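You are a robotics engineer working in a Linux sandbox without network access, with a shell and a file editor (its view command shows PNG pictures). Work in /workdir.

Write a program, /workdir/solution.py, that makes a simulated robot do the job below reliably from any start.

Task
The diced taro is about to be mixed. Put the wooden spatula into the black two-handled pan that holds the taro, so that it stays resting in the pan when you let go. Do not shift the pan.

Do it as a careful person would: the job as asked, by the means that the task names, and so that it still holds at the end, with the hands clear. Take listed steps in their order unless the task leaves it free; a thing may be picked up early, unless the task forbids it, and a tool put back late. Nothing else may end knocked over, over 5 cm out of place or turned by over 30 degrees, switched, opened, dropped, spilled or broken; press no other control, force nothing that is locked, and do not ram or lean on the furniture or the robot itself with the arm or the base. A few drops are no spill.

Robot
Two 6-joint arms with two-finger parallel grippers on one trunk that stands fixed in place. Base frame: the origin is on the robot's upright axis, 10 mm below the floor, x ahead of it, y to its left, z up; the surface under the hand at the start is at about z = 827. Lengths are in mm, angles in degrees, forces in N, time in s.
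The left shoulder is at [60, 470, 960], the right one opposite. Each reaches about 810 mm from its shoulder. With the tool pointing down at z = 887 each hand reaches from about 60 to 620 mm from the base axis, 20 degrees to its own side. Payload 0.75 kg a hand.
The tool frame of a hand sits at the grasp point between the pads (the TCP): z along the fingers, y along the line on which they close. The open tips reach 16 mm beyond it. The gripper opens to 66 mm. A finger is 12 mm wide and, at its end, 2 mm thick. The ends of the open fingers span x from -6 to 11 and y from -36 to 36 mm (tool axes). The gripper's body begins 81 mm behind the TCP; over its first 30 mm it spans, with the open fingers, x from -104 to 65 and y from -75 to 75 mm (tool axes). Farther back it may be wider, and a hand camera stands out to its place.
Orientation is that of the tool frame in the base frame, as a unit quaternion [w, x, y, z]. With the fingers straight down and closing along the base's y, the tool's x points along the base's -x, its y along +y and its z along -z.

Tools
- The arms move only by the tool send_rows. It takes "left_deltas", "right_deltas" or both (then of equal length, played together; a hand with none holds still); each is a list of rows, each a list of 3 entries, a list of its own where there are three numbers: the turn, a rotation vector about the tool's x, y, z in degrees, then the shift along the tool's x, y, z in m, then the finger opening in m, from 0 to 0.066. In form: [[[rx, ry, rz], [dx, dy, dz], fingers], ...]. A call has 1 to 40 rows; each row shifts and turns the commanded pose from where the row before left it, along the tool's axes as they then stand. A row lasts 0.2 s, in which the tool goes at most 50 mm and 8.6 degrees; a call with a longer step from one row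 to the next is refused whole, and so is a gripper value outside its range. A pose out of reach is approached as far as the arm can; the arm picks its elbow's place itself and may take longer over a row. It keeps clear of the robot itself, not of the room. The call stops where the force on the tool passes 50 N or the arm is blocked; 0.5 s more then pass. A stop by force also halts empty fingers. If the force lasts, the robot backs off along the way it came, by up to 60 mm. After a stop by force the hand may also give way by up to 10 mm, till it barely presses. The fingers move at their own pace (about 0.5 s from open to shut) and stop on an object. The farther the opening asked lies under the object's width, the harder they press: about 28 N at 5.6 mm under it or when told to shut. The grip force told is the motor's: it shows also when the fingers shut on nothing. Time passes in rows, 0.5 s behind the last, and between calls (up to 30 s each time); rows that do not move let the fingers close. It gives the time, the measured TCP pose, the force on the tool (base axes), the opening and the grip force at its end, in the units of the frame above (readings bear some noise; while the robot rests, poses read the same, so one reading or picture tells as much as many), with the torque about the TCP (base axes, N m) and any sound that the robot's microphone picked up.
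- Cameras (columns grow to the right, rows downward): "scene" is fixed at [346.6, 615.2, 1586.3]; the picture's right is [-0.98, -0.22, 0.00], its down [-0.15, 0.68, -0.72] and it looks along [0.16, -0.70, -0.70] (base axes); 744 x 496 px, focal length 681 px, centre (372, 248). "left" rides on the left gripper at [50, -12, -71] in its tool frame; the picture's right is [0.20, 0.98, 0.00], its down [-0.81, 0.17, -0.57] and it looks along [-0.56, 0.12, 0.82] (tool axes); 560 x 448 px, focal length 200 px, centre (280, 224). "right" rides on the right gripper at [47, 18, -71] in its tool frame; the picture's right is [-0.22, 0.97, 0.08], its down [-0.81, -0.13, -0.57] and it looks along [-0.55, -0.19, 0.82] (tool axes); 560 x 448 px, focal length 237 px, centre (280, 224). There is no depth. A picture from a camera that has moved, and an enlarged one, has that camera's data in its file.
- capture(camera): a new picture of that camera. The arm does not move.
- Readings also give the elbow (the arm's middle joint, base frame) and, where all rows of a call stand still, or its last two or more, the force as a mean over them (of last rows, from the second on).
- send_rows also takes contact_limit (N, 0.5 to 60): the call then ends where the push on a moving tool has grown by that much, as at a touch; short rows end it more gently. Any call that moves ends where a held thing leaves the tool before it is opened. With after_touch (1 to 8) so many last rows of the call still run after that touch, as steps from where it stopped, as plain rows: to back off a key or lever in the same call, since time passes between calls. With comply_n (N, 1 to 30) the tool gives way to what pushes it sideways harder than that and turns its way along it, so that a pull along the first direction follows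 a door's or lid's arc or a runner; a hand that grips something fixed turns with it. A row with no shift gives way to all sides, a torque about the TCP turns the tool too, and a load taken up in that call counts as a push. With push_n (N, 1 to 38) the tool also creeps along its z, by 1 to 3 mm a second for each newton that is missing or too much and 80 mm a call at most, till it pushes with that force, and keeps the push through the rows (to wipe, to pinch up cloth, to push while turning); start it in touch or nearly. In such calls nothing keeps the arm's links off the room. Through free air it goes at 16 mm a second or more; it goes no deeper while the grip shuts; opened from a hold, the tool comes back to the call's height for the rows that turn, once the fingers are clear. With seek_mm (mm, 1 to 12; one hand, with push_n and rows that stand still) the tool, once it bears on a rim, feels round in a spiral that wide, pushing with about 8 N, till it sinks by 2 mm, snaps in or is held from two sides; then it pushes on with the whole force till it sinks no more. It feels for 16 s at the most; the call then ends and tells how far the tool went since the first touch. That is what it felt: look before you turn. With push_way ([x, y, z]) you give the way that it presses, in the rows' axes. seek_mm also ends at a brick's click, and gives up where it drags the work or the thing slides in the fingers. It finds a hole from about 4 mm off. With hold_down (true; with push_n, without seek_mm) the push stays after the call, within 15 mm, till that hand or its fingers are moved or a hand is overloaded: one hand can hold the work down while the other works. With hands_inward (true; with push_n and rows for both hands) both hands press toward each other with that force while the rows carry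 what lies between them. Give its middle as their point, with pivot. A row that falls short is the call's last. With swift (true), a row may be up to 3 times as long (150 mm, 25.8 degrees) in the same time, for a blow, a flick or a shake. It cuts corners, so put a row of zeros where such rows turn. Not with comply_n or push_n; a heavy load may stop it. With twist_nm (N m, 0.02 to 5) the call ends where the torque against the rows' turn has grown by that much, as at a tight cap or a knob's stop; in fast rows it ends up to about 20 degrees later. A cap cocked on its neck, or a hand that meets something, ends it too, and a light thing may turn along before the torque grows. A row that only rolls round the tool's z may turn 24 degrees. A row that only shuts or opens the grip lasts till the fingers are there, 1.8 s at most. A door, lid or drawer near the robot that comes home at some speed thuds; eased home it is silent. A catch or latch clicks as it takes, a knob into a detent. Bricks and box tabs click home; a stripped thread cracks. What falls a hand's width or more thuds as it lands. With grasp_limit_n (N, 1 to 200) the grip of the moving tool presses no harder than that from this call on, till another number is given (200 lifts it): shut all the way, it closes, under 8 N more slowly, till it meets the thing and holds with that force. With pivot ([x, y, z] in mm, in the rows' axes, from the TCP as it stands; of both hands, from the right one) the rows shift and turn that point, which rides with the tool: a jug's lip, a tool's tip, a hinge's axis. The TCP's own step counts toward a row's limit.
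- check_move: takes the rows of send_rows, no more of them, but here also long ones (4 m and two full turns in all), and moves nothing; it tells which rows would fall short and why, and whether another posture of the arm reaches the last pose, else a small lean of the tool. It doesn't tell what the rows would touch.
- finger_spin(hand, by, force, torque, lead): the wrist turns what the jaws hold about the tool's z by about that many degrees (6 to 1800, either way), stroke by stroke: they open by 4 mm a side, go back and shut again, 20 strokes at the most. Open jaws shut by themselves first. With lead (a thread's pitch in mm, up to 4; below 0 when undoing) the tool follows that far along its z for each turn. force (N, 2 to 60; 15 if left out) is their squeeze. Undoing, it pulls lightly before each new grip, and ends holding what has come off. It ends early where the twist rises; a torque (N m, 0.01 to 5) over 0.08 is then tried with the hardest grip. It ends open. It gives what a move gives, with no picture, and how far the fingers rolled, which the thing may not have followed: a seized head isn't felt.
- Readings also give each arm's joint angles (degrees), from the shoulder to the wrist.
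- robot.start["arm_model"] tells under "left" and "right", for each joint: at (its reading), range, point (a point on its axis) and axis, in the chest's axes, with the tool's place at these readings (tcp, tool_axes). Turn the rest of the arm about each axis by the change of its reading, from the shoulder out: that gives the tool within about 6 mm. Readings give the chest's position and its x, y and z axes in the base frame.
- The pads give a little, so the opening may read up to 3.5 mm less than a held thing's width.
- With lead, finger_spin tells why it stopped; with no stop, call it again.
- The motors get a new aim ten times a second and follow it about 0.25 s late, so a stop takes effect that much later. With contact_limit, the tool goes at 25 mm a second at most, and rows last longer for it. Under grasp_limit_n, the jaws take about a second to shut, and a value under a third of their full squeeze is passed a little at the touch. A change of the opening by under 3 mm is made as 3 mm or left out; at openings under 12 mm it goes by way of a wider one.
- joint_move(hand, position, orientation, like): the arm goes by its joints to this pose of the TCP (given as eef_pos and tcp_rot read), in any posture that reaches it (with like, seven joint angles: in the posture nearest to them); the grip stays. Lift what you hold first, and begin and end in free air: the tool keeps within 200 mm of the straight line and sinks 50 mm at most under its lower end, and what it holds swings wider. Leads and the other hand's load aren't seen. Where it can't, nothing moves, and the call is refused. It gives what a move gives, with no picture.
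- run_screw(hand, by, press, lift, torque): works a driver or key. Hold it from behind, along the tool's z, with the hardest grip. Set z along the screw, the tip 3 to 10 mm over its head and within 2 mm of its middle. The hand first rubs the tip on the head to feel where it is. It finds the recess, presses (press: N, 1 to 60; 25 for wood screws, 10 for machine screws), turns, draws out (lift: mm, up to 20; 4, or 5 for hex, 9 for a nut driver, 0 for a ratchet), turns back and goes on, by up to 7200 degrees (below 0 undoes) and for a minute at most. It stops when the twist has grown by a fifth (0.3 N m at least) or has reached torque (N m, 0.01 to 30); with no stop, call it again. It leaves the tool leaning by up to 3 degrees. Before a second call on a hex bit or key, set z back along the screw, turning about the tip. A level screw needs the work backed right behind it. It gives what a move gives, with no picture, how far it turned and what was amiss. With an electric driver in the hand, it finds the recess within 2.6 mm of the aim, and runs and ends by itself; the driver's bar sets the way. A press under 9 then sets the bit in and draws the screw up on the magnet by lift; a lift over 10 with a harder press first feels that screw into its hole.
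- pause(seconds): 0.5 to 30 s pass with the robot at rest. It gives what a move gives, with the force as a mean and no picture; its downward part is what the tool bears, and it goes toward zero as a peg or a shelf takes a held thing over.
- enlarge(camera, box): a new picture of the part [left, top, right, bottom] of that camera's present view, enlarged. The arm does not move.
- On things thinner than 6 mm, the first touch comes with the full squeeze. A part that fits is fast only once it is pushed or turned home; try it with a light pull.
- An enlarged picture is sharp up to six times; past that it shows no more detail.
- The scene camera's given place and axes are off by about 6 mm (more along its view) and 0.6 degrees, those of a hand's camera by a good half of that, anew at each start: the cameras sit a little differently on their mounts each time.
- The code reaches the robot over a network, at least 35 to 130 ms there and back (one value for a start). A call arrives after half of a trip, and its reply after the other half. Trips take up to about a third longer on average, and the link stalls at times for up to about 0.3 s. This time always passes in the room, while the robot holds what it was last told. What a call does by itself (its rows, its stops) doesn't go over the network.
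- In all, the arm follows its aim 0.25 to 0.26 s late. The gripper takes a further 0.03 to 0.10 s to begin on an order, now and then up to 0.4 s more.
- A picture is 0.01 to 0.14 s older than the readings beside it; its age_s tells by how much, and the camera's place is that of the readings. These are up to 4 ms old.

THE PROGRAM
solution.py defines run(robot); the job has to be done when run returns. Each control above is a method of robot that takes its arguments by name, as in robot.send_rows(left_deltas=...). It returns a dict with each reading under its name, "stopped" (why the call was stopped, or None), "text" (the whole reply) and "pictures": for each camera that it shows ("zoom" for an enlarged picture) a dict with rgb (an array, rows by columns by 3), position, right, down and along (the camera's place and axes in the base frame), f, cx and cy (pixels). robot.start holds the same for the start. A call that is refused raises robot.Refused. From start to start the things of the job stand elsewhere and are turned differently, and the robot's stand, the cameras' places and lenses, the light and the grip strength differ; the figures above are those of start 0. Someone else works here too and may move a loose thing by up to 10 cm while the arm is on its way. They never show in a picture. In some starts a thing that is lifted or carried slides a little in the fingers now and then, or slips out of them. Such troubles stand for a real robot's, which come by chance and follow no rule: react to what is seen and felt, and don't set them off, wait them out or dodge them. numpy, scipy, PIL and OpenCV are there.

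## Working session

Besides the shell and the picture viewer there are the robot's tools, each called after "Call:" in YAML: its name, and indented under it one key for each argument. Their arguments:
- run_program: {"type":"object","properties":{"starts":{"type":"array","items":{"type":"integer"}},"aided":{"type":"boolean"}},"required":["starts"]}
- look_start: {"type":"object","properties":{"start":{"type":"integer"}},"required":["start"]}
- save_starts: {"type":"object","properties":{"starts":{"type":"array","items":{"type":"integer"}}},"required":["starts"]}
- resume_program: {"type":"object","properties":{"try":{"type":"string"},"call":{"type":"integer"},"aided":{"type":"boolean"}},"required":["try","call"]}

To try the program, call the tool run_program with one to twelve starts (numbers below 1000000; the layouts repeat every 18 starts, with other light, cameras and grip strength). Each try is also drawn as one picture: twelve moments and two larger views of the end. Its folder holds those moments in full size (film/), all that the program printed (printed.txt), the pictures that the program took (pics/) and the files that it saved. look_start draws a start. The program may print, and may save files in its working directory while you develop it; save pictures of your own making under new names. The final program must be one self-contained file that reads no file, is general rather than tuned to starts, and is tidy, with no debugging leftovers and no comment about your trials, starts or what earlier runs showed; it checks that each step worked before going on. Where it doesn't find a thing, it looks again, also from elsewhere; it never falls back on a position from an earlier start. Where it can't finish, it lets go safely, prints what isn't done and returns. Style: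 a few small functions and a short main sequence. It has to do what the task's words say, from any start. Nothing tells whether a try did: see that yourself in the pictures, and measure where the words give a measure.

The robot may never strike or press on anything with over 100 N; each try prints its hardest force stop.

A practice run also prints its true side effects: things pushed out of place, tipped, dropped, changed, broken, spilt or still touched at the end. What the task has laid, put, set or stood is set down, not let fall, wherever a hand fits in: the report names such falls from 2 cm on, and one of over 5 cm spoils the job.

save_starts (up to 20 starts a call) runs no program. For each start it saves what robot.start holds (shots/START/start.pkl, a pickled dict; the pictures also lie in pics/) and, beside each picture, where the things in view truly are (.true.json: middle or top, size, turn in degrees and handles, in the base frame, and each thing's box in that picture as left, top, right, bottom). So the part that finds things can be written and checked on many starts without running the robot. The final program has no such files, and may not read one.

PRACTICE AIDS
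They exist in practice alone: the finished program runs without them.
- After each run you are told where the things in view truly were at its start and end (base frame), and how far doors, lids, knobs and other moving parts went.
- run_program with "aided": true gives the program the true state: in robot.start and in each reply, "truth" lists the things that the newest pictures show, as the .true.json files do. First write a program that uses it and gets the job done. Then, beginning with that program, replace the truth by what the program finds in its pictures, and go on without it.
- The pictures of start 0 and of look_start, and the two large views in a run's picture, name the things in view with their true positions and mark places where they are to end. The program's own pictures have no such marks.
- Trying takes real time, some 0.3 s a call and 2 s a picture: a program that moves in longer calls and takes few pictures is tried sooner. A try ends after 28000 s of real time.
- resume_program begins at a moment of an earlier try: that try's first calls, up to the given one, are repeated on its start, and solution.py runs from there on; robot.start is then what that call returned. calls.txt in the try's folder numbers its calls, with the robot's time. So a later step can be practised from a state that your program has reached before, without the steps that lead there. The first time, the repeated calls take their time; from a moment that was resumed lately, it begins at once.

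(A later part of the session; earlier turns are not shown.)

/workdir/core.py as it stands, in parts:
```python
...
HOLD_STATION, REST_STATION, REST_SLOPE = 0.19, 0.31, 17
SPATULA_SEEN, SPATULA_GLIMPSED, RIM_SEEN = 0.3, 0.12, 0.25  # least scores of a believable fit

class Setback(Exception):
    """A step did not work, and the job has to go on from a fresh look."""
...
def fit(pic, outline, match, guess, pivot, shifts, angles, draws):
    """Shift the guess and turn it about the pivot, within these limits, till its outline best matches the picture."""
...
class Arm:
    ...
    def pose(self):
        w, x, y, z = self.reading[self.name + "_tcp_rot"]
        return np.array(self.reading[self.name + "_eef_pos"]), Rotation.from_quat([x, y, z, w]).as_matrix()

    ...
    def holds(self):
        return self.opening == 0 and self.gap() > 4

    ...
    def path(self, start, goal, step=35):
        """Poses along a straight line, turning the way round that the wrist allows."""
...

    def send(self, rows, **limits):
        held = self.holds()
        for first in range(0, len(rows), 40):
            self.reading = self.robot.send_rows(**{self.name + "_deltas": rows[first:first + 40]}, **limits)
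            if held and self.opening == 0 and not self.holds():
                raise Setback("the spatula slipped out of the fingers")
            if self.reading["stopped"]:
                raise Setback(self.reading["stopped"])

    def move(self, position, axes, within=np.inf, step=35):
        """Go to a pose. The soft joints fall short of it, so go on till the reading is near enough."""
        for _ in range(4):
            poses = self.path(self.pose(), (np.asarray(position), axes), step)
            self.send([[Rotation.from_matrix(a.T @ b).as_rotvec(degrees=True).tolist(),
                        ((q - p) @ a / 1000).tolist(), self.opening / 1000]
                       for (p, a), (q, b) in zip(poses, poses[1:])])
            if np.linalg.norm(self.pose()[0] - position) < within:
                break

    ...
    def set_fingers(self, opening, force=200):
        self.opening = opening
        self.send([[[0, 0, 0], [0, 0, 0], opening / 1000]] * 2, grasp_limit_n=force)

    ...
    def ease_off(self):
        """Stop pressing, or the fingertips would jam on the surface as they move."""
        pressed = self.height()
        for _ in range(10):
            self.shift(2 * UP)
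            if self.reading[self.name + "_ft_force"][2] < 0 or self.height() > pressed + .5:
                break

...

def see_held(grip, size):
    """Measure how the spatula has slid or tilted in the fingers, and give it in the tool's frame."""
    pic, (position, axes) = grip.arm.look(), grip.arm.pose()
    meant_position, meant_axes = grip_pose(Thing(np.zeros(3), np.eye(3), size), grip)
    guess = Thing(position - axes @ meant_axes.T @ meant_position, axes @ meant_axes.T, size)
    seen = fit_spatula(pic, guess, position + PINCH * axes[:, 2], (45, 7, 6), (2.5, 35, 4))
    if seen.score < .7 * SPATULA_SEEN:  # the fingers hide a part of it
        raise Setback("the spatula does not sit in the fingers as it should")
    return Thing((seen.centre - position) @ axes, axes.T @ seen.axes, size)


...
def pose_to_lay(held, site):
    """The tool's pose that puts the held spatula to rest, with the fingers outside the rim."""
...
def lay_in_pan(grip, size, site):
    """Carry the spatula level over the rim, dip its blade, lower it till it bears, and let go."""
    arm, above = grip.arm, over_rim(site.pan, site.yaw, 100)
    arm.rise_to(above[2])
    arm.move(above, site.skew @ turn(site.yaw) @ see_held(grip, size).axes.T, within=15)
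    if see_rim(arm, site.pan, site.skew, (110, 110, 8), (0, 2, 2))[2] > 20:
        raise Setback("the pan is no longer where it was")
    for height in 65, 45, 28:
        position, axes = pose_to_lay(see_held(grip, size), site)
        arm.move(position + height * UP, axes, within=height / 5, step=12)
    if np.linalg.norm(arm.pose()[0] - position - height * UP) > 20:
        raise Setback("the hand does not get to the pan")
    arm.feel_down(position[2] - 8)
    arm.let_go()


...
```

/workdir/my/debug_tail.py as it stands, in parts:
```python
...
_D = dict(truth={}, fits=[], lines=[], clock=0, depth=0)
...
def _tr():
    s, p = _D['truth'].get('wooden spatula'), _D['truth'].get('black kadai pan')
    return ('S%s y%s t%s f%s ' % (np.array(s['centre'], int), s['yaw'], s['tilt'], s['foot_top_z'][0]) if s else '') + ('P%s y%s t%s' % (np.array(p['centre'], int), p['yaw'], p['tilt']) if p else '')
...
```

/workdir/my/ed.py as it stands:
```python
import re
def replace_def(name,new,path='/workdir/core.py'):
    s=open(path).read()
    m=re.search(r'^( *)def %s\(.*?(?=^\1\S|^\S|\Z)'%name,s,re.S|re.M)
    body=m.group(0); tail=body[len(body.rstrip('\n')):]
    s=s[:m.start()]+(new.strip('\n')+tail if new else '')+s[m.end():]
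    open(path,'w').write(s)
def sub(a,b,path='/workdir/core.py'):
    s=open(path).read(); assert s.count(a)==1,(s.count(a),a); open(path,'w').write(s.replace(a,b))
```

View /workdir/my/a.png

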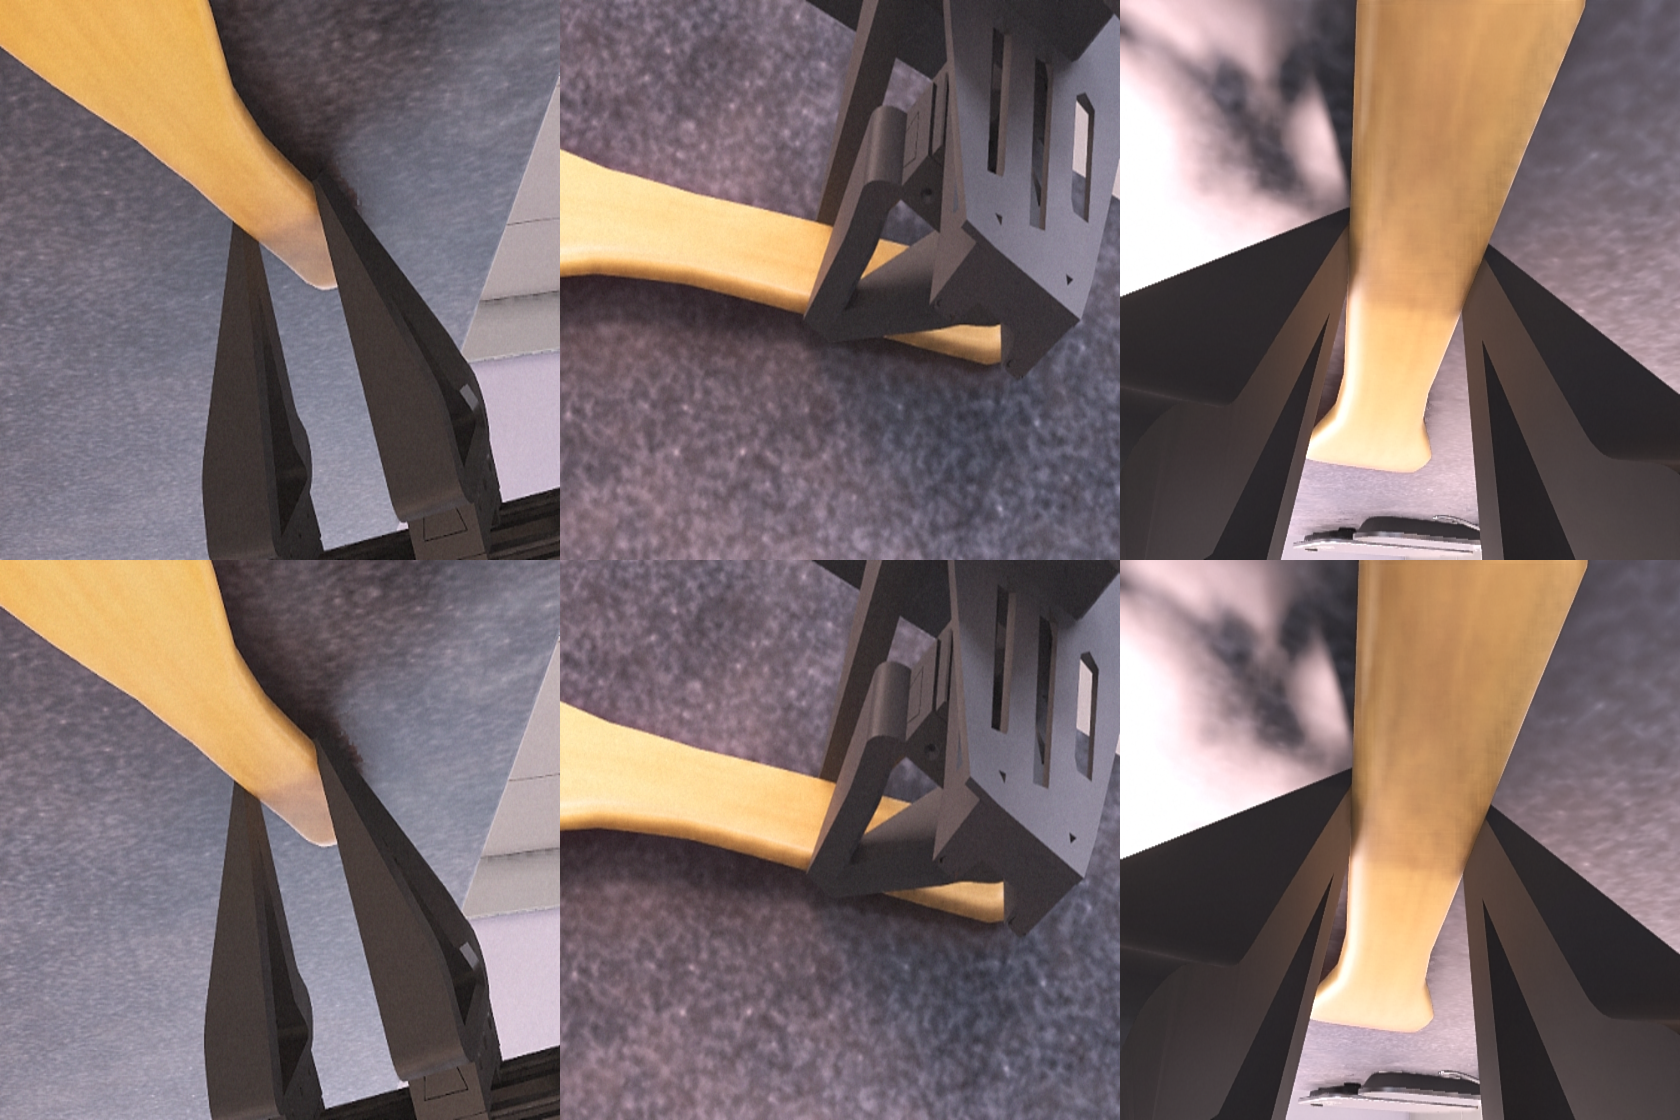

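```bash
cd /workdir/my && cat > e8.py <<'E'
from ed import *
sub('def see_held(grip, size):','def see_held(grip, size, least_score):')
sub('''    if seen.score < .7 * SPATULA_SEEN:  # the fingers hide a part of it
''','''    if seen.score < least_score:
''')
sub('see_held(grip, size).axes.T','see_held(grip, size, SPATULA_GLIMPSED).axes.T')
sub('pose_to_lay(see_held(grip, size), site)','pose_to_lay(see_held(grip, size, SPATULA_HALF_SEEN), site)')
sub('SPATULA_SEEN, SPATULA_GLIMPSED, RIM_SEEN = 0.3, 0.12, 0.25  # least scores of a believable fit','''
# Least scores of a believable fit. From close by, the fingers and glare hide much of the spatula.
RIM_SEEN, SPATULA_SEEN, SPATULA_HALF_SEEN, SPATULA_GLIMPSED = 0.25, 0.3, 0.2, 0.12''')
sub('''    for _ in range(10):
        try:''','''    for _ in range(14):
        try:''')
E
python3 e8.py
cat > drop_tail.py <<'E'

_send = Arm.send
def _dropsend(self, rows, **k):
    if _D.get('in') == 'lay_in_pan' and not _D.get('dropped'):
        _D['n'] = _D.get('n', 0) + 1
        dist = np.linalg.norm(np.sum([r[1] for r in rows], 0) @ self.pose()[1].T * [1, 1, 0])
        if dist > .1:
            _D['dropped'] = True
            f = np.random.default_rng(int(self.robot.start['pictures']['scene']['rgb'].sum())).uniform(.35, 1.05)
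            _send(self, rows[:max(1, int(round(f * len(rows))))])
            self.set_fingers(40); self.set_fingers(0)
            self.robot.pause(seconds=2); self.robot.capture(camera='scene')
            print('TEST DROP at', round(f, 2), _tr())
            raise Setback('test drop')
    return _send(self, rows, **k)
Arm.send = _dropsend
E
cd .. && cat core.py my/debug_tail.py my/drop_tail.py > solution.py && python3 -c "import solution"
```

```text
(no output)
```

Call:
run_program:
  starts: [11,15,29,33,47,51,65,69]
  aided: true

```text
start 11: the program ran to its end; ended at 227 s after 206 calls; force stops 0; side effects: none; picture: runs/015_start11/film.png
truly, at the start (base frame, mm): wooden spatula middle [412.0, -27.0, 814.0], turned -69.0 degrees; black kadai pan middle [736.0, 188.0, 881.0], turned -97.0 degrees; front right burner knob middle [618.0, 293.0, 821.0], turned to 0.0 degrees (shut 0.0, open 180.0); steel cup of turmeric middle [598.0, -157.0, 823.0], turned -104.0 degrees
truly, at the end (base frame, mm): wooden spatula middle [695.0, 239.0, 899.0], turned -51.0 degrees; black kadai pan middle [737.0, 188.0, 881.0], turned -97.0 degrees
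truly, parts that move: front right burner knob turns from 0 (shut) to 180 (open) degrees: 0 at the start, 0 to 0 on the way, 0 at the end; back right burner knob turns from 0 (shut) to 180 (open) degrees: 0 at the start, 0 to 0 on the way, 0 at the end; middle burner knob turns from 0 (shut) to 180 (open) degrees: 0 at the start, 0 to 0 on the way, 0 at the end; top drawer slides from 0 (shut) to 441 (open) mm: 0 at the start, 0 to 0 on the way, 0 at the end; second drawer slides from 0 (shut) to 441 (open) mm: 0 at the start, 0 to 0 on the way, 0 at the end; third drawer slides from 0 (shut) to 441 (open) mm: 0 at the start, 0 to 0 on the way, 0 at the end
Setback: the spatula slipped out of the fingers
The spatula rests in the pan.

start 15: the program ran to its end; ended at 386 s after 377 calls; force stops 0; side effects: spatula was dropped, not set down; wooden spatula was let fall 10 cm into its place; picture: runs/015_start15/film.png
truly, at the start (base frame, mm): wooden spatula middle [374.0, -3.0, 822.0], turned -102.0 degrees; black kadai pan middle [705.0, 184.0, 890.0], turned -88.0 degrees; front right burner knob middle [571.0, 272.0, 829.0], turned to 0.0 degrees (shut 0.0, open 180.0); back right burner knob middle [568.0, 352.0, 829.0], turned to 0.0 degrees (shut 0.0, open 180.0); steel cup of turmeric middle [602.0, -129.0, 831.0], turned -74.0 degrees
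truly, at the end (base frame, mm): wooden spatula middle [682.0, 235.0, 909.0], turned -41.0 degrees; black kadai pan middle [705.0, 184.0, 890.0], turned -88.0 degrees
truly, parts that move: front right burner knob turns from 0 (shut) to 180 (open) degrees: 0 at the start, 0 to 0 on the way, 0 at the end; back right burner knob turns from 0 (shut) to 180 (open) degrees: 0 at the start, 0 to 0 on the way, 0 at the end; middle burner knob turns from 0 (shut) to 180 (open) degrees: 0 at the start, 0 to 0 on the way, 0 at the end; back left burner knob turns from 0 (shut) to 180 (open) degrees: 0 at the start, 0 to 0 on the way, 0 at the end; front left burner knob turns from 0 (shut) to 180 (open) degrees: 0 at the start, 0 to 0 on the way, 0 at the end; top drawer slides from 0 (shut) to 448 (open) mm: 0 at the start, 0 to 0 on the way, 0 at the end; second drawer slides from 0 (shut) to 448 (open) mm: 0 at the start, 0 to 0 on the way, 0 at the end; third drawer slides from 0 (shut) to 448 (open) mm: 0 at the start, 0 to 0 on the way, 0 at the end
Setback: the spatula slipped out of the fingers
Setback: the spatula slipped out of the fingers
The spatula rests in the pan.

start 29: the program ran to its end; ended at 70 s after 55 calls; force stops 0; side effects: spatula was dropped, not set down; wooden spatula was let fall 11 cm into its place; picture: runs/015_start29/film.png
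truly, at the start (base frame, mm): wooden spatula middle [412.0, -27.0, 814.0], turned -69.0 degrees; black kadai pan middle [737.0, 188.0, 881.0], turned -97.0 degrees; front right burner knob middle [618.0, 293.0, 821.0], turned to 0.0 degrees (shut 0.0, open 180.0); steel cup of turmeric middle [598.0, -157.0, 823.0], turned -104.0 degrees
truly, at the end (base frame, mm): wooden spatula middle [721.0, 226.0, 893.0], turned -66.0 degrees; black kadai pan middle [737.0, 188.0, 881.0], turned -97.0 degrees
truly, parts that move: front right burner knob turns from 0 (shut) to 180 (open) degrees: 0 at the start, 0 to 0 on the way, 0 at the end; back right burner knob turns from 0 (shut) to 180 (open) degrees: 0 at the start, 0 to 0 on the way, 0 at the end; middle burner knob turns from 0 (shut) to 180 (open) degrees: 0 at the start, 0 to 0 on the way, 0 at the end; back left burner knob turns from 0 (shut) to 180 (open) degrees: 0 at the start, 0 to 0 on the way, 0 at the end; top drawer slides from 0 (shut) to 441 (open) mm: 0 at the start, 0 to 0 on the way, 0 at the end; second drawer slides from 0 (shut) to 441 (open) mm: 0 at the start, 0 to 0 on the way, 0 at the end; third drawer slides from 0 (shut) to 441 (open) mm: 0 at the start, 0 to 0 on the way, 0 at the end
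Setback: the spatula slipped out of the fingers
The spatula rests in the pan.

start 33: the program ran to its end; ended at 64 s after 56 calls; force stops 0; side effects: spatula was dropped, not set down; wooden spatula was let fall 10 cm into its place; picture: runs/015_start33/film.png
truly, at the start (base frame, mm): wooden spatula middle [374.0, -3.0, 822.0], turned -102.0 degrees; black kadai pan middle [705.0, 184.0, 890.0], turned -88.0 degrees; front right burner knob middle [571.0, 272.0, 829.0], turned to 0.0 degrees (shut 0.0, open 180.0); back right burner knob middle [568.0, 352.0, 829.0], turned to 0.0 degrees (shut 0.0, open 180.0); steel cup of turmeric middle [602.0, -129.0, 831.0], turned -74.0 degrees
truly, at the end (base frame, mm): wooden spatula middle [634.0, 187.0, 908.0], turned -34.0 degrees; black kadai pan middle [705.0, 184.0, 890.0], turned -88.0 degrees
truly, parts that move: front right burner knob turns from 0 (shut) to 180 (open) degrees: 0 at the start, 0 to 0 on the way, 0 at the end; back right burner knob turns from 0 (shut) to 180 (open) degrees: 0 at the start, 0 to 0 on the way, 0 at the end; middle burner knob turns from 0 (shut) to 180 (open) degrees: 0 at the start, 0 to 0 on the way, 0 at the end; back left burner knob turns from 0 (shut) to 180 (open) degrees: 0 at the start, 0 to 0 on the way, 0 at the end; front left burner knob turns from 0 (shut) to 180 (open) degrees: 0 at the start, 0 to 0 on the way, 0 at the end; top drawer slides from 0 (shut) to 448 (open) mm: 0 at the start, 0 to 0 on the way, 0 at the end; second drawer slides from 0 (shut) to 448 (open) mm: 0 at the start, 0 to 0 on the way, 0 at the end; third drawer slides from 0 (shut) to 448 (open) mm: 0 at the start, 0 to 0 on the way, 0 at the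 end
Setback: the spatula slipped out of the fingers
The spatula rests in the pan.

start 47: the program ran to its end; ended at 292 s after 230 calls; force stops 0; side effects: spatula was dropped, not set down; wooden spatula was let fall 8 cm into its place; picture: runs/015_start47/film.png
truly, at the start (base frame, mm): wooden spatula middle [412.0, -27.0, 814.0], turned -69.0 degrees; black kadai pan middle [736.0, 188.0, 881.0], turned -97.0 degrees; front right burner knob middle [618.0, 293.0, 821.0], turned to 0.0 degrees (shut 0.0, open 180.0)
truly, at the end (base frame, mm): wooden spatula middle [596.0, 16.0, 817.0], turned -83.0 degrees; black kadai pan middle [737.0, 188.0, 881.0], turned -97.0 degrees
truly, parts that move: front right burner knob turns from 0 (shut) to 180 (open) degrees: 0 at the start, 0 to 0 on the way, 0 at the end; back right burner knob turns from 0 (shut) to 180 (open) degrees: 0 at the start, 0 to 0 on the way, 0 at the end; middle burner knob turns from 0 (shut) to 180 (open) degrees: 0 at the start, 0 to 0 on the way, 0 at the end; top drawer slides from 0 (shut) to 441 (open) mm: 0 at the start, 0 to 0 on the way, 0 at the end; second drawer slides from 0 (shut) to 441 (open) mm: 0 at the start, 0 to 0 on the way, 0 at the end; third drawer slides from 0 (shut) to 441 (open) mm: 0 at the start, 0 to 0 on the way, 0 at the end
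Setback: the spatula slipped out of the fingers
Setback: the spatula slipped out of the fingers
Setback: the spatula slipped out of the fingers
Setback: neither hand can get at the spatula
Setback: neither hand can get at the spatula
Setback: neither hand can get at the spatula
Setback: neither hand can get at the spatula
Setback: neither hand can get at the spatula
Setback: neither hand can get at the spatula
Setback: neither hand can get at the spatula
Setback: neither hand can get at the spatula
Setback: neither hand can get at the spatula
Setback: neither hand can get at the spatula
Setback: neither hand can get at the spatula
Not done: the spatula was not seen resting in the pan.

start 51: the program ran to its end; ended at 291 s after 258 calls; force stops 0; side effects: spatula was dropped, not set down; wooden spatula was let fall 9 cm into its place; picture: runs/015_start51/film.png
truly, at the start (base frame, mm): wooden spatula middle [374.0, -3.0, 822.0], turned -102.0 degrees; black kadai pan middle [705.0, 184.0, 890.0], turned -88.0 degrees; front right burner knob middle [571.0, 271.0, 829.0], turned to 0.0 degrees (shut 0.0, open 180.0); steel cup of turmeric middle [602.0, -130.0, 831.0], turned -74.0 degrees; back right burner knob middle [568.0, 352.0, 829.0], turned to 0.0 degrees (shut 0.0, open 180.0)
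truly, at the end (base frame, mm): wooden spatula middle [658.0, 229.0, 908.0], turned -46.0 degrees; black kadai pan middle [705.0, 184.0, 890.0], turned -88.0 degrees
truly, parts that move: front right burner knob turns from 0 (shut) to 180 (open) degrees: 0 at the start, 0 to 0 on the way, 0 at the end; back right burner knob turns from 0 (shut) to 180 (open) degrees: 0 at the start, 0 to 0 on the way, 0 at the end; middle burner knob turns from 0 (shut) to 180 (open) degrees: 0 at the start, 0 to 0 on the way, 0 at the end; back left burner knob turns from 0 (shut) to 180 (open) degrees: 0 at the start, 0 to 0 on the way, 0 at the end; front left burner knob turns from 0 (shut) to 180 (open) degrees: 0 at the start, 0 to 0 on the way, 0 at the end; top drawer slides from 0 (shut) to 448 (open) mm: 0 at the start, 0 to 0 on the way, 0 at the end; second drawer slides from 0 (shut) to 448 (open) mm: 0 at the start, 0 to 0 on the way, 0 at the end; third drawer slides from 0 (shut) to 448 (open) mm: 0 at the start, 0 to 0 on the way, 0 at the end
Setback: the spatula slipped out of the fingers
Setback: the spatula slipped out of the fingers
The spatula rests in the pan.

start 65: the program ran to its end; ended at 266 s after 199 calls; force stops 0; side effects: spatula was dropped, not set down; wooden spatula was let fall 18 cm into its place; picture: runs/015_start65/film.png
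truly, at the start (base frame, mm): wooden spatula middle [412.0, -27.0, 814.0], turned -69.0 degrees; black kadai pan middle [736.0, 188.0, 881.0], turned -97.0 degrees; front right burner knob middle [618.0, 293.0, 821.0], turned to 0.0 degrees (shut 0.0, open 180.0); steel cup of turmeric middle [598.0, -157.0, 823.0], turned -104.0 degrees
truly, at the end (base frame, mm): wooden spatula middle [591.0, 120.0, 822.0], turned -66.0 degrees; black kadai pan middle [736.0, 188.0, 881.0], turned -97.0 degrees
truly, parts that move: front right burner knob turns from 0 (shut) to 180 (open) degrees: 0 at the start, 0 to 0 on the way, 0 at the end; back right burner knob turns from 0 (shut) to 180 (open) degrees: 0 at the start, 0 to 0 on the way, 0 at the end; middle burner knob turns from 0 (shut) to 180 (open) degrees: 0 at the start, 0 to 0 on the way, 0 at the end; top drawer slides from 0 (shut) to 441 (open) mm: 0 at the start, 0 to 0 on the way, 0 at the end; second drawer slides from 0 (shut) to 441 (open) mm: 0 at the start, 0 to 0 on the way, 0 at the end; third drawer slides from 0 (shut) to 441 (open) mm: 0 at the start, 0 to 0 on the way, 0 at the end; front left burner knob turns from 0 (shut) to 180 (open) degrees: 0 at the start, 0 to 0 on the way, 0 at the end
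Setback: the spatula slipped out of the fingers
Setback: neither hand can get at the spatula
Setback: neither hand can get at the spatula
Setback: neither hand can get at the spatula
Setback: neither hand can get at the spatula
Setback: neither hand can get at the spatula
Setback: neither hand can get at the spatula
Setback: neither hand can get at the spatula
Setback: neither hand can get at the spatula
Setback: neither hand can get at the spatula
Setback: neither hand can get at the spatula
Setback: neither hand can get at the spatula
Setback: neither hand can get at the spatula
Setback: neither hand can get at the spatula
Not done: the spatula was not seen resting in the pan.

start 69: the program ran to its end; ended at 236 s after 218 calls; force stops 0; side effects: none; picture: runs/015_start69/film.png
truly, at the start (base frame, mm): wooden spatula middle [374.0, -3.0, 822.0], turned -102.0 degrees; black kadai pan middle [705.0, 184.0, 890.0], turned -88.0 degrees; front right burner knob middle [571.0, 271.0, 829.0], turned to 0.0 degrees (shut 0.0, open 180.0); back right burner knob middle [568.0, 352.0, 829.0], turned to 0.0 degrees (shut 0.0, open 180.0); steel cup of turmeric middle [602.0, -130.0, 831.0], turned -74.0 degrees
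truly, at the end (base frame, mm): wooden spatula middle [660.0, 225.0, 908.0], turned -48.0 degrees; black kadai pan middle [705.0, 184.0, 890.0], turned -88.0 degrees
truly, parts that move: front right burner knob turns from 0 (shut) to 180 (open) degrees: 0 at the start, 0 to 0 on the way, 0 at the end; back right burner knob turns from 0 (shut) to 180 (open) degrees: 0 at the start, 0 to 0 on the way, 0 at the end; middle burner knob turns from 0 (shut) to 180 (open) degrees: 0 at the start, 0 to 0 on the way, 0 at the end; top drawer slides from 0 (shut) to 448 (open) mm: 0 at the start, 0 to 0 on the way, 0 at the end; second drawer slides from 0 (shut) to 448 (open) mm: 0 at the start, 0 to 0 on the way, 0 at the end; third drawer slides from 0 (shut) to 448 (open) mm: 0 at the start, 0 to 0 on the way, 0 at the end
Setback: the spatula slipped out of the fingers
The spatula rests in the pan.
```

```bash
cd /workdir && for s in 15 47 51 11 69; do echo == $s; grep 'find_spatula\|choose_plan\|survey\|approach\|pick_up\|RAISED\|set_down\|lay_in_pan' runs/015_start$s/log.txt | sed 's/ P\[.*//' | cut -c1-170; done
```

```text
== 15
  14.8 find_spatula -> <[365.1   7.3 823.6] ypr[-100.8    0.     0. ] L288 s0.66> | S[374  -3 822] y-102.0 t0 f814.0
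  14.8 choose_plan -> ((left, 0.19, 28, 0), None, None) | S[374  -3 822] y-102.0 t0 f814.0
  18.0 survey -> <[380.7   2.7 833.6] ypr[-100.6    2.7    0.5] L288 s0.64> | S[374  -3 822] y-102.0 t0 f814.0
  22.6 approach -> None | S[390 -63 822] y-102.0 t0 f814.0
  27.4 choose_plan -> ((left, 0.19, 28, 0), None, None) | S[390 -63 822] y-102.0 t0 f814.0
  30.0 survey -> <[398.  -52.8 837.2] ypr[-100.4    3.9    0.4] L288 s0.64> | S[390 -63 822] y-102.0 t0 f814.0
  34.0 approach -> <[397.3 -64.7 825.8] ypr[-101.5    0.5    1.2] L288 s0.50> | S[390 -63 822] y-102.0 t0 f814.0
  65.5 pick_up -> None | S[391 -61 854] y-102.0 t1 f845.0
  73.0 lay_in_pan RAISED the spatula slipped out of the fingers
  86.9 find_spatula -> <[552.6 -38.  822.9] ypr[20.  0.  0.] L289 s0.42> | S[557 -44 822] y24.0 t178 f810.0
  86.9 choose_plan -> ((right, 0.38, 30, 0), <[393.3 -69.1 822.9] ypr[70.  0.  0.] L289 s0.00>, 85) | S[557 -44 822] y24.0 t178 f810.0
  90.9 survey -> <[560.4 -44.7 847.3] ypr[27.3 -1.8 -7. ] L289 s0.64> | S[557 -44 822] y24.0 t178 f810.0
  95.8 approach -> <[542.6 -38.1 827.9] ypr[ 29.9  -4.6 -10.6] L289 s0.59> | S[557 -44 822] y24.0 t178 f810.0
 123.0 pick_up -> None | S[551 -46 843] y26.0 t177 f828.0
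 153.9 set_down -> None | S[405 -69 822] y65.0 t177 f806.0
 167.6 find_spatula -> <[404.4 -60.  823.2] ypr[57.6  0.   0. ] L289 s0.36> | S[405 -69 822] y65.0 t177 f806.0
 167.6 choose_plan -> ((right, 0.38, 0, 0), <[ 380.9 -106.1  823.2] ypr[-77.   0.   0.] L289 s0.00>, 85) | S[405 -69 822] y65.0 t177 f806.0
 171.2 survey -> <[413.1 -77.5 839.9] ypr[67.8  1.9 -5.3] L289 s0.60> | S[405 -69 822] y65.0 t177 f806.0
 174.9 approach -> <[403.8 -69.4 825.6] ypr[70.  -1.5 -9.2] L289 s0.62> | S[405 -69 822] y65.0 t177 f806.0
 199.8 pick_up -> None | S[400 -73 846] y65.0 t176 f828.0
 237.3 set_down -> None | S[ 378 -119  822] y-81.0 t177 f806.0
 254.1 find_spatula -> <[ 368.5 -105.8  822.9] ypr[-78.7   0.    0. ] L289 s0.46> | S[ 378 -119  822] y-81.0 t177 f806.0
 254.1 choose_plan -> ((left, 0.19, 28, 0), None, None) | S[ 378 -119  822] y-81.0 t177 f806.0
 257.5 survey -> <[ 385.1 -110.3  841.5] ypr[-79.9   3.7   1.6] L289 s0.64> | S[ 378 -119  822] y-81.0 t177 f806.0
 262.7 approach -> <[ 387.  -123.1  826.8] ypr[-80.8   0.1   4.4] L289 s0.53> | S[ 378 -119  822] y-81.0 t177 f806.0
 289.6 pick_up -> None | S[ 382 -110  831] y-79.0 t170 f798.0
 290.9 lay_in_pan RAISED the spatula slipped out of the fingers
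 305.3 find_spatula -> <[373.5 -96.  822.9] ypr[-78.2   0.    0. ] L289 s0.46> | S[ 383 -109  822] y-80.0 t177 f806.0
 305.3 choose_plan -> ((left, 0.19, 28, 0), None, None) | S[ 383 -109  822] y-80.0 t177 f806.0
 308.8 survey -> <[ 390.8 -101.3  839.1] ypr[-79.4   3.    2. ] L289 s0.64> | S[ 383 -109  822] y-80.0 t177 f806.0
 313.9 approach -> <[ 391.5 -113.5  826.6] ypr[-80.1   0.4   5.1] L289 s0.53> | S[ 383 -109  822] y-80.0 t177 f806.0
 339.7 pick_up -> None | S[ 383 -104  845] y-83.0 t176 f827.0
 371.4 lay_in_pan -> None | S[681 234 910] y-42.0 t15 f867.0
== 47
  16.7 find_spatula -> <[412.9 -37.4 808.6] ypr[-68.2   0.    0. ] L284 s0.73> | S[412 -27 814] y-69.0 t0 f806.0
  16.7 choose_plan -> ((left, 0.19, 43, 0), None, None) | S[412 -27 814] y-69.0 t0 f806.0
  19.5 survey -> <[411.1 -25.2 808.7] ypr[-71.2   0.5   0.7] L284 s0.74> | S[412 -27 814] y-69.0 t0 f806.0
  24.2 approach -> <[408.3 -31.5 812.3] ypr[-71.6   0.1   2.3] L284 s0.71> | S[412 -27 814] y-69.0 t0 f806.0
  45.3 pick_up -> None | S[408 -22 838] y-69.0 t1 f827.0
  47.4 lay_in_pan RAISED the spatula slipped out of the fingers
  63.2 find_spatula -> <[396.9 -11.  808.7] ypr[-77.7   0.    0. ] L284 s0.75> | S[396  -1 814] y-78.0 t0 f806.0
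  63.2 choose_plan -> ((left, 0.19, 43, 0), None, None) | S[396  -1 814] y-78.0 t0 f806.0
  66.0 survey -> <[393.3   3.2 811.2] ypr[-80.7   1.2   1.1] L284 s0.73> | S[396  -1 814] y-78.0 t0 f806.0
  70.7 approach -> <[392.   -5.1 812. ] ypr[-81.    0.2   1.8] L284 s0.62> | S[396  -1 814] y-78.0 t0 f806.0
  91.4 pick_up -> None | S[394   3 844] y-80.0 t1 f834.0
  93.2 lay_in_pan RAISED the spatula slipped out of the fingers
 109.3 find_spatula -> <[397.   -3.1 807.9] ypr[-79.7   0.    0. ] L285 s0.75> | S[396   8 814] y-80.0 t0 f806.0
 109.3 choose_plan -> ((left, 0.19, 43, 0), None, None) | S[396   8 814] y-80.0 t0 f806.0
 112.1 survey -> <[394.   10.3 809.2] ypr[-82.6   1.    1.2] L285 s0.72> | S[396   8 814] y-80.0 t0 f806.0
 116.8 approach -> <[393.    1.6 810.3] ypr[-83.2  -0.1   3.7] L285 s0.58> | S[396   8 814] y-80.0 t0 f806.0
 137.0 pick_up -> None | S[395  11 844] y-81.0 t1 f835.0
 143.2 lay_in_pan RAISED the spatula slipped out of the fingers
 159.3 find_spatula -> <[601.6   1.3 808.1] ypr[-82.6   0.    0. ] L284 s0.34> | S[596  16 817] y-83.0 t173 f792.0
 159.3 choose_plan RAISED neither hand can get at the spatula
 172.8 find_spatula -> <[602.1   2.  808.9] ypr[-82.6   0.    0. ] L284 s0.34> | S[596  16 817] y-83.0 t173 f792.0
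 172.8 choose_plan RAISED neither hand can get at the spatula
 185.9 find_spatula -> <[597.8  -1.3 808.1] ypr[-77.2   0.    0. ] L285 s0.35> | S[596  16 817] y-83.0 t173 f792.0
 185.9 choose_plan RAISED neither hand can get at the spatula
 199.1 find_spatula -> <[601.8   2.1 808.5] ypr[-82.5   0.    0. ] L284 s0.34> | S[596  16 817] y-83.0 t173 f792.0
 199.1 choose_plan RAISED neither hand can get at the spatula
 212.3 find_spatula -> <[602.6   2.8 809.9] ypr[-82.6   0.    0. ] L284 s0.34> | S[596  16 817] y-83.0 t173 f792.0
 212.3 choose_plan RAISED neither hand can get at the spatula
 225.4 find_spatula -> <[601.8   1.2 808. ] ypr[-82.6   0.    0. ] L285 s0.34> | S[596  16 817] y-83.0 t173 f792.0
 225.4 choose_plan RAISED neither hand can get at the spatula
 238.4 find_spatula -> <[598.1   0.  809. ] ypr[-77.3   0.    0. ] L284 s0.35> | S[596  16 817] y-83.0 t173 f792.0
 238.4 choose_plan RAISED neither hand can get at the spatula
 251.6 find_spatula -> <[601.9   1.6 808.3] ypr[-82.6   0.    0. ] L284 s0.34> | S[596  16 817] y-83.0 t173 f792.0
 251.6 choose_plan RAISED neither hand can get at the spatula
 264.9 find_spatula -> <[597.6  -2.  807.6] ypr[-77.3   0.    0. ] L285 s0.35> | S[596  16 817] y-83.0 t173 f792.0
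 264.9 choose_plan RAISED neither hand can get at the spatula
 278.3 find_spatula -> <[601.5   0.7 807.4] ypr[-82.6   0.    0. ] L285 s0.34> | S[596  16 817] y-83.0 t173 f792.0
 278.3 choose_plan RAISED neither hand can get at the spatula
 291.3 find_spatula -> <[601.9   2.1 808.8] ypr[-82.6   0.    0. ] L284 s0.34> | S[596  16 817] y-83.0 t173 f792.0
 291.3 choose_plan RAISED neither hand can get at the spatula
== 51
  15.6 find_spatula -> <[368.9   2.6 819.6] ypr[-100.9    0.     0. ] L287 s0.73> | S[374  -3 822] y-102.0 t0 f814.0
  15.6 choose_plan -> ((left, 0.19, 28, 0), None, None) | S[374  -3 822] y-102.0 t0 f814.0
  18.9 survey -> <[372.9   4.3 824.7] ypr[-101.1    1.7   -0.2] L287 s0.66> | S[374  -3 822] y-102.0 t0 f814.0
  23.4 approach -> <[372.9  -3.2 821. ] ypr[-102.2   -0.     0.8] L287 s0.51> | S[374  -3 822] y-102.0 t0 f814.0
  48.8 pick_up -> None | S[371  -2 850] y-103.0 t2 f840.0
  56.5 lay_in_pan RAISED the spatula slipped out of the fingers
  70.4 find_spatula -> <[603.4 -33.8 819.3] ypr[-174.    0.    0.] L288 s0.78> | S[605 -41 822] y-175.0 t0 f814.0
  70.4 choose_plan -> ((right, 0.45, 45, 180), <[405.1 -37.  819.3] ypr[-65.   0.   0.] L288 s0.00>, 85) | S[605 -41 822] y-175.0 t0 f814.0
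  74.5 survey -> <[614.8 -39.1 844.5] ypr[-172.     3.     1.2] L288 s0.72> | S[605 -41 822] y-175.0 t0 f814.0
  78.9 approach -> <[603.5 -30.6 832.4] ypr[-170.9    3.6    4. ] L288 s0.57> | S[605 -41 822] y-175.0 t0 f814.0
  95.3 pick_up RAISED the spatula slipped out of the fingers
 111.9 find_spatula -> <[601.9 -33.6 818.1] ypr[-173.9    0.     0. ] L289 s0.78> | S[604 -41 822] y-175.0 t0 f814.0
 111.9 choose_plan -> ((right, 0.45, 45, 180), <[404.8 -37.7 818.1] ypr[-65.   0.   0.] L289 s0.00>, 85) | S[604 -41 822] y-175.0 t0 f814.0
 116.0 survey -> <[615.2 -39.1 844.3] ypr[-171.9    3.3    0.5] L289 s0.73> | S[604 -41 822] y-175.0 t0 f814.0
 120.4 approach -> <[608.3 -30.4 832.5] ypr[-170.8    3.4    3.6] L289 s0.56> | S[604 -41 822] y-175.0 t0 f814.0
 150.8 pick_up -> None | S[600 -45 839] y-175.0 t1 f828.0
 191.5 set_down -> None | S[420 -48 822] y-70.0 t0 f814.0
 207.7 find_spatula -> <[415.5 -41.4 818. ] ypr[-69.   0.   0.] L289 s0.78> | S[420 -48 822] y-70.0 t0 f814.0
 207.7 choose_plan -> ((left, 0.19, 28, 0), None, None) | S[420 -48 822] y-70.0 t0 f814.0
 210.7 survey -> <[420.6 -39.6 821.5] ypr[-68.8   1.7   0.2] L289 s0.72> | S[420 -48 822] y-70.0 t0 f814.0
 216.7 approach -> <[420.8 -46.4 819.9] ypr[-69.4   1.   -0.1] L289 s0.78> | S[420 -48 822] y-70.0 t0 f814.0
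 241.8 pick_up -> None | S[415 -41 846] y-70.0 t1 f836.0
 276.0 lay_in_pan -> None | S[658 229 908] y-46.0 t14 f865.0
== 11
  15.9 find_spatula -> <[396.  -44.8 809.8] ypr[-68.2   0.    0. ] L286 s0.74> | S[412 -27 814] y-69.0 t0 f806.0
  15.9 choose_plan -> ((left, 0.19, 40, 0), None, None) | S[412 -27 814] y-69.0 t0 f806.0
  18.8 survey -> <[404.3 -28.7 811.5] ypr[-71.5   1.2   0.8] L286 s0.76> | S[412 -27 814] y-69.0 t0 f806.0
  23.9 approach -> <[401.7 -32.6 815.1] ypr[-71.8   0.8   0.6] L286 s0.73> | S[412 -27 814] y-69.0 t0 f806.0
  48.9 pick_up -> None | S[403 -23 839] y-69.0 t1 f829.0
  55.3 lay_in_pan RAISED the spatula slipped out of the fingers
  71.5 find_spatula -> <[558.4 104.7 810.1] ypr[-48.5   0.    0. ] L286 s0.43> | S[573 119 818] y-49.0 t10 f802.0
  71.5 choose_plan -> ((left, 0.20, 30, 0), <[431.6  -4.5 810.1] ypr[-65.   0.   0.] L286 s0.00>, 85) | S[573 119 818] y-49.0 t10 f802.0
  74.9 survey -> <[567.5 112.9 811.9] ypr[-51.5  -1.    4.7] L286 s0.71> | S[573 119 818] y-49.0 t10 f802.0
  77.7 choose_plan -> ((left, 0.10, 45, 0), <[431.6  -4.5 810.1] ypr[-65.   0.   0.] L286 s0.00>, 85) | S[573 119 818] y-49.0 t10 f802.0
  80.2 survey -> <[566.4 111.3 809.2] ypr[-51.5  -1.3   6.3] L286 s0.71> | S[573 119 818] y-49.0 t10 f802.0
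  85.2 approach -> <[564.3 107.3 820.2] ypr[-51.5  -0.7  11.9] L286 s0.75> | S[573 119 818] y-49.0 t10 f802.0
 109.2 pick_up -> None | S[565 120 843] y-48.0 t9 f830.0
 132.5 set_down -> None | S[438   5 814] y-61.0 t0 f806.0
 147.7 find_spatula -> <[422.9 -10.6 810.6] ypr[-60.6   0.    0. ] L286 s0.74> | S[438   5 814] y-61.0 t0 f806.0
 147.7 choose_plan -> ((left, 0.19, 40, 0), None, None) | S[438   5 814] y-61.0 t0 f806.0
 150.6 survey -> <[430.9   2.9 813.3] ypr[-63.8   1.5   1. ] L286 s0.77> | S[438   5 814] y-61.0 t0 f806.0
 155.6 approach -> <[428.8  -2.3 814.6] ypr[-64.4   0.7   1.9] L286 s0.78> | S[438   5 814] y-61.0 t0 f806.0
 179.1 pick_up -> None | S[429   7 840] y-61.0 t1 f830.0
 211.5 lay_in_pan -> None | S[695 239 899] y-51.0 t14 f858.0
== 69
  15.2 find_spatula -> <[369.1  -1.  820.2] ypr[-101.5    0.     0. ] L286 s0.75> | S[374  -3 822] y-102.0 t0 f814.0
  15.2 choose_plan -> ((left, 0.19, 28, 0), None, None) | S[374  -3 822] y-102.0 t0 f814.0
  18.7 survey -> <[372.7   4.9 828.3] ypr[-100.9    1.9   -0.2] L286 s0.55> | S[374  -3 822] y-102.0 t0 f814.0
  23.7 approach -> <[373.4   0.6 823.1] ypr[-101.6   -0.3    1.8] L286 s0.43> | S[374  -3 822] y-102.0 t0 f814.0
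  49.5 pick_up -> None | S[371   0 850] y-102.0 t2 f840.0
  55.8 lay_in_pan RAISED the spatula slipped out of the fingers
  70.2 find_spatula -> <[477.6  87.1 821.1] ypr[-46.2   0.    0. ] L285 s0.77> | S[482  87 824] y-47.0 t3 f813.0
  70.2 choose_plan -> ((left, 0.38, 15, 0), <[407.9   4.5 821.1] ypr[-65.   0.   0.] L285 s0.00>, 85) | S[482  87 824] y-47.0 t3 f813.0
  73.3 survey -> <[479.2  95.7 833.3] ypr[-45.4   2.6   2.3] L285 s0.72> | S[482  87 824] y-47.0 t3 f813.0
  78.1 approach -> <[481.6  90.7 821.5] ypr[-45.9  -0.6   1.2] L285 s0.64> | S[482  87 824] y-47.0 t3 f813.0
 107.3 pick_up -> None | S[477  91 851] y-46.0 t3 f841.0
 141.0 set_down -> None | S[407   3 822] y-65.0 t0 f814.0
 155.8 find_spatula -> <[402.3   3.8 819.7] ypr[-64.2   0.    0. ] L286 s0.73> | S[407   3 822] y-65.0 t0 f814.0
 155.8 choose_plan -> ((left, 0.19, 28, 0), None, None) | S[407   3 822] y-65.0 t0 f814.0
 158.5 survey -> <[406.3  11.7 825.4] ypr[-63.7   1.4   0.1] L286 s0.72> | S[407   3 822] y-65.0 t0 f814.0
 164.3 approach -> <[407.3   5.4 820.5] ypr[-64.3   0.7  -1.6] L286 s0.70> | S[407   3 822] y-65.0 t0 f814.0
 191.4 pick_up -> None | S[405  10 848] y-63.0 t1 f838.0
 220.8 lay_in_pan -> None | S[660 225 908] y-48.0 t14 f864.0
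```

View /workdir/runs/015_start47/film.png

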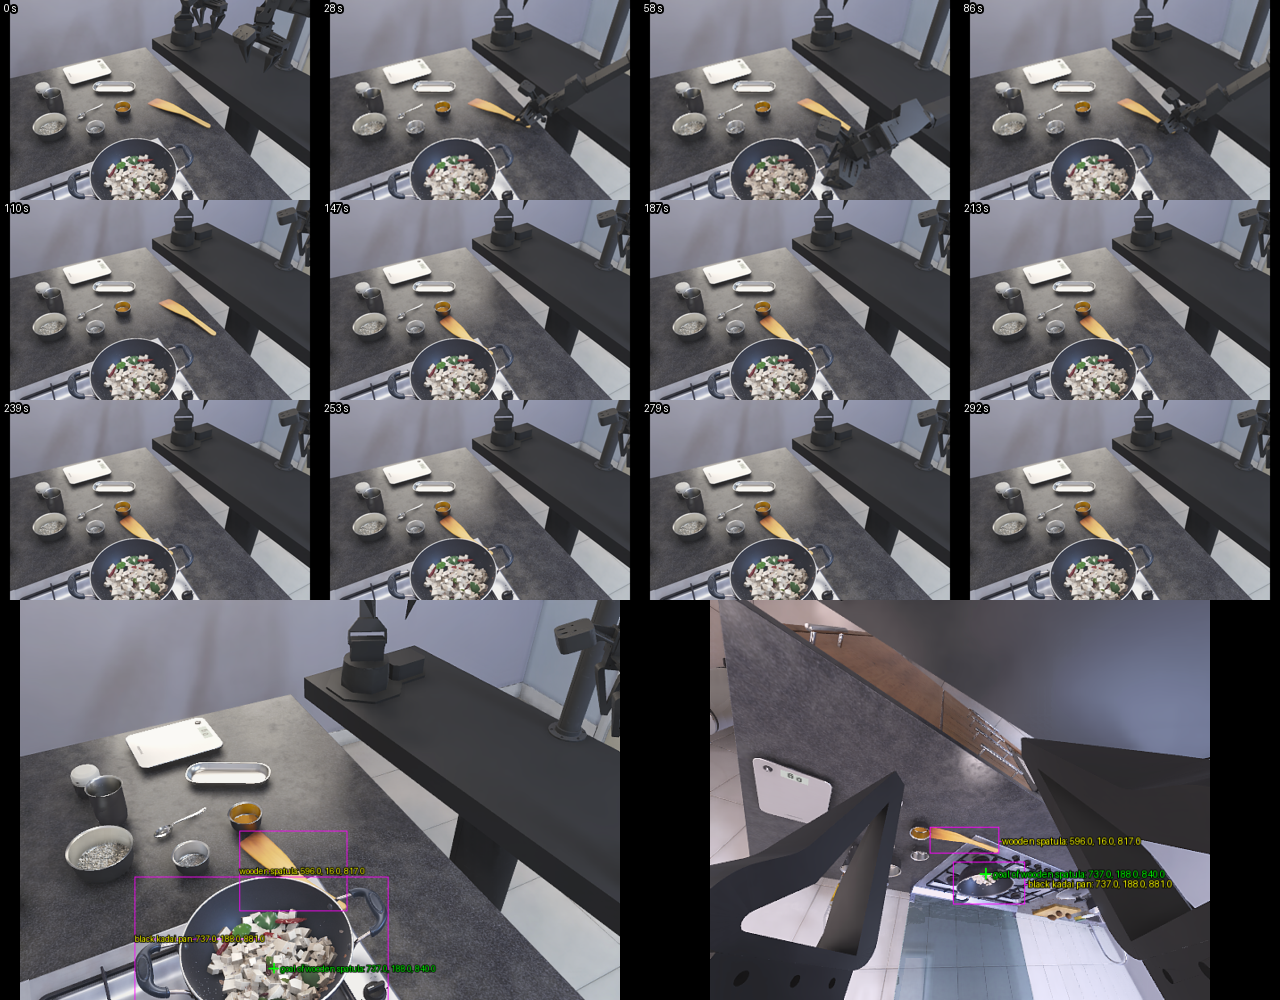

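```bash
cd /workdir/my && cat > e9.py <<'E'
from ed import *
replace_def('send','''
    def send(self, rows, **limits):
        for first in range(0, len(rows), 40):
            self.reading = self.robot.send_rows(**{self.name + "_deltas": rows[first:first + 40]}, **limits)
            if self.reading["stopped"]:
                raise Setback(self.reading["stopped"])
''')
sub('''        for _ in range(4):
            poses = self.path(self.pose()''','''        held = self.holds()
        for _ in range(4):
            poses = self.path(self.pose()''')
sub('''            if np.linalg.norm(self.pose()[0] - position) < within:
''','''            if held and not self.holds():
                raise Setback("the spatula slipped out of the fingers")
            if np.linalg.norm(self.pose()[0] - position) < within:
''')
E
python3 e9.py
cat > blind_tail.py <<'E'

_sp = scene_picture
def scene_picture(robot):
    pic = dict(_sp(robot))
    mode = int(robot.start['pictures']['scene']['rgb'].sum()) % 2
    if _D.get('in') == 'find_spatula' or mode:
        print('TEST blind', _D.get('in'))
        pic['rgb'] = np.full_like(pic['rgb'], 90)
    return pic
E
cd .. && cat core.py my/debug_tail.py my/blind_tail.py > solution.py && python3 -c "import solution"
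```

```text
(no output)
```

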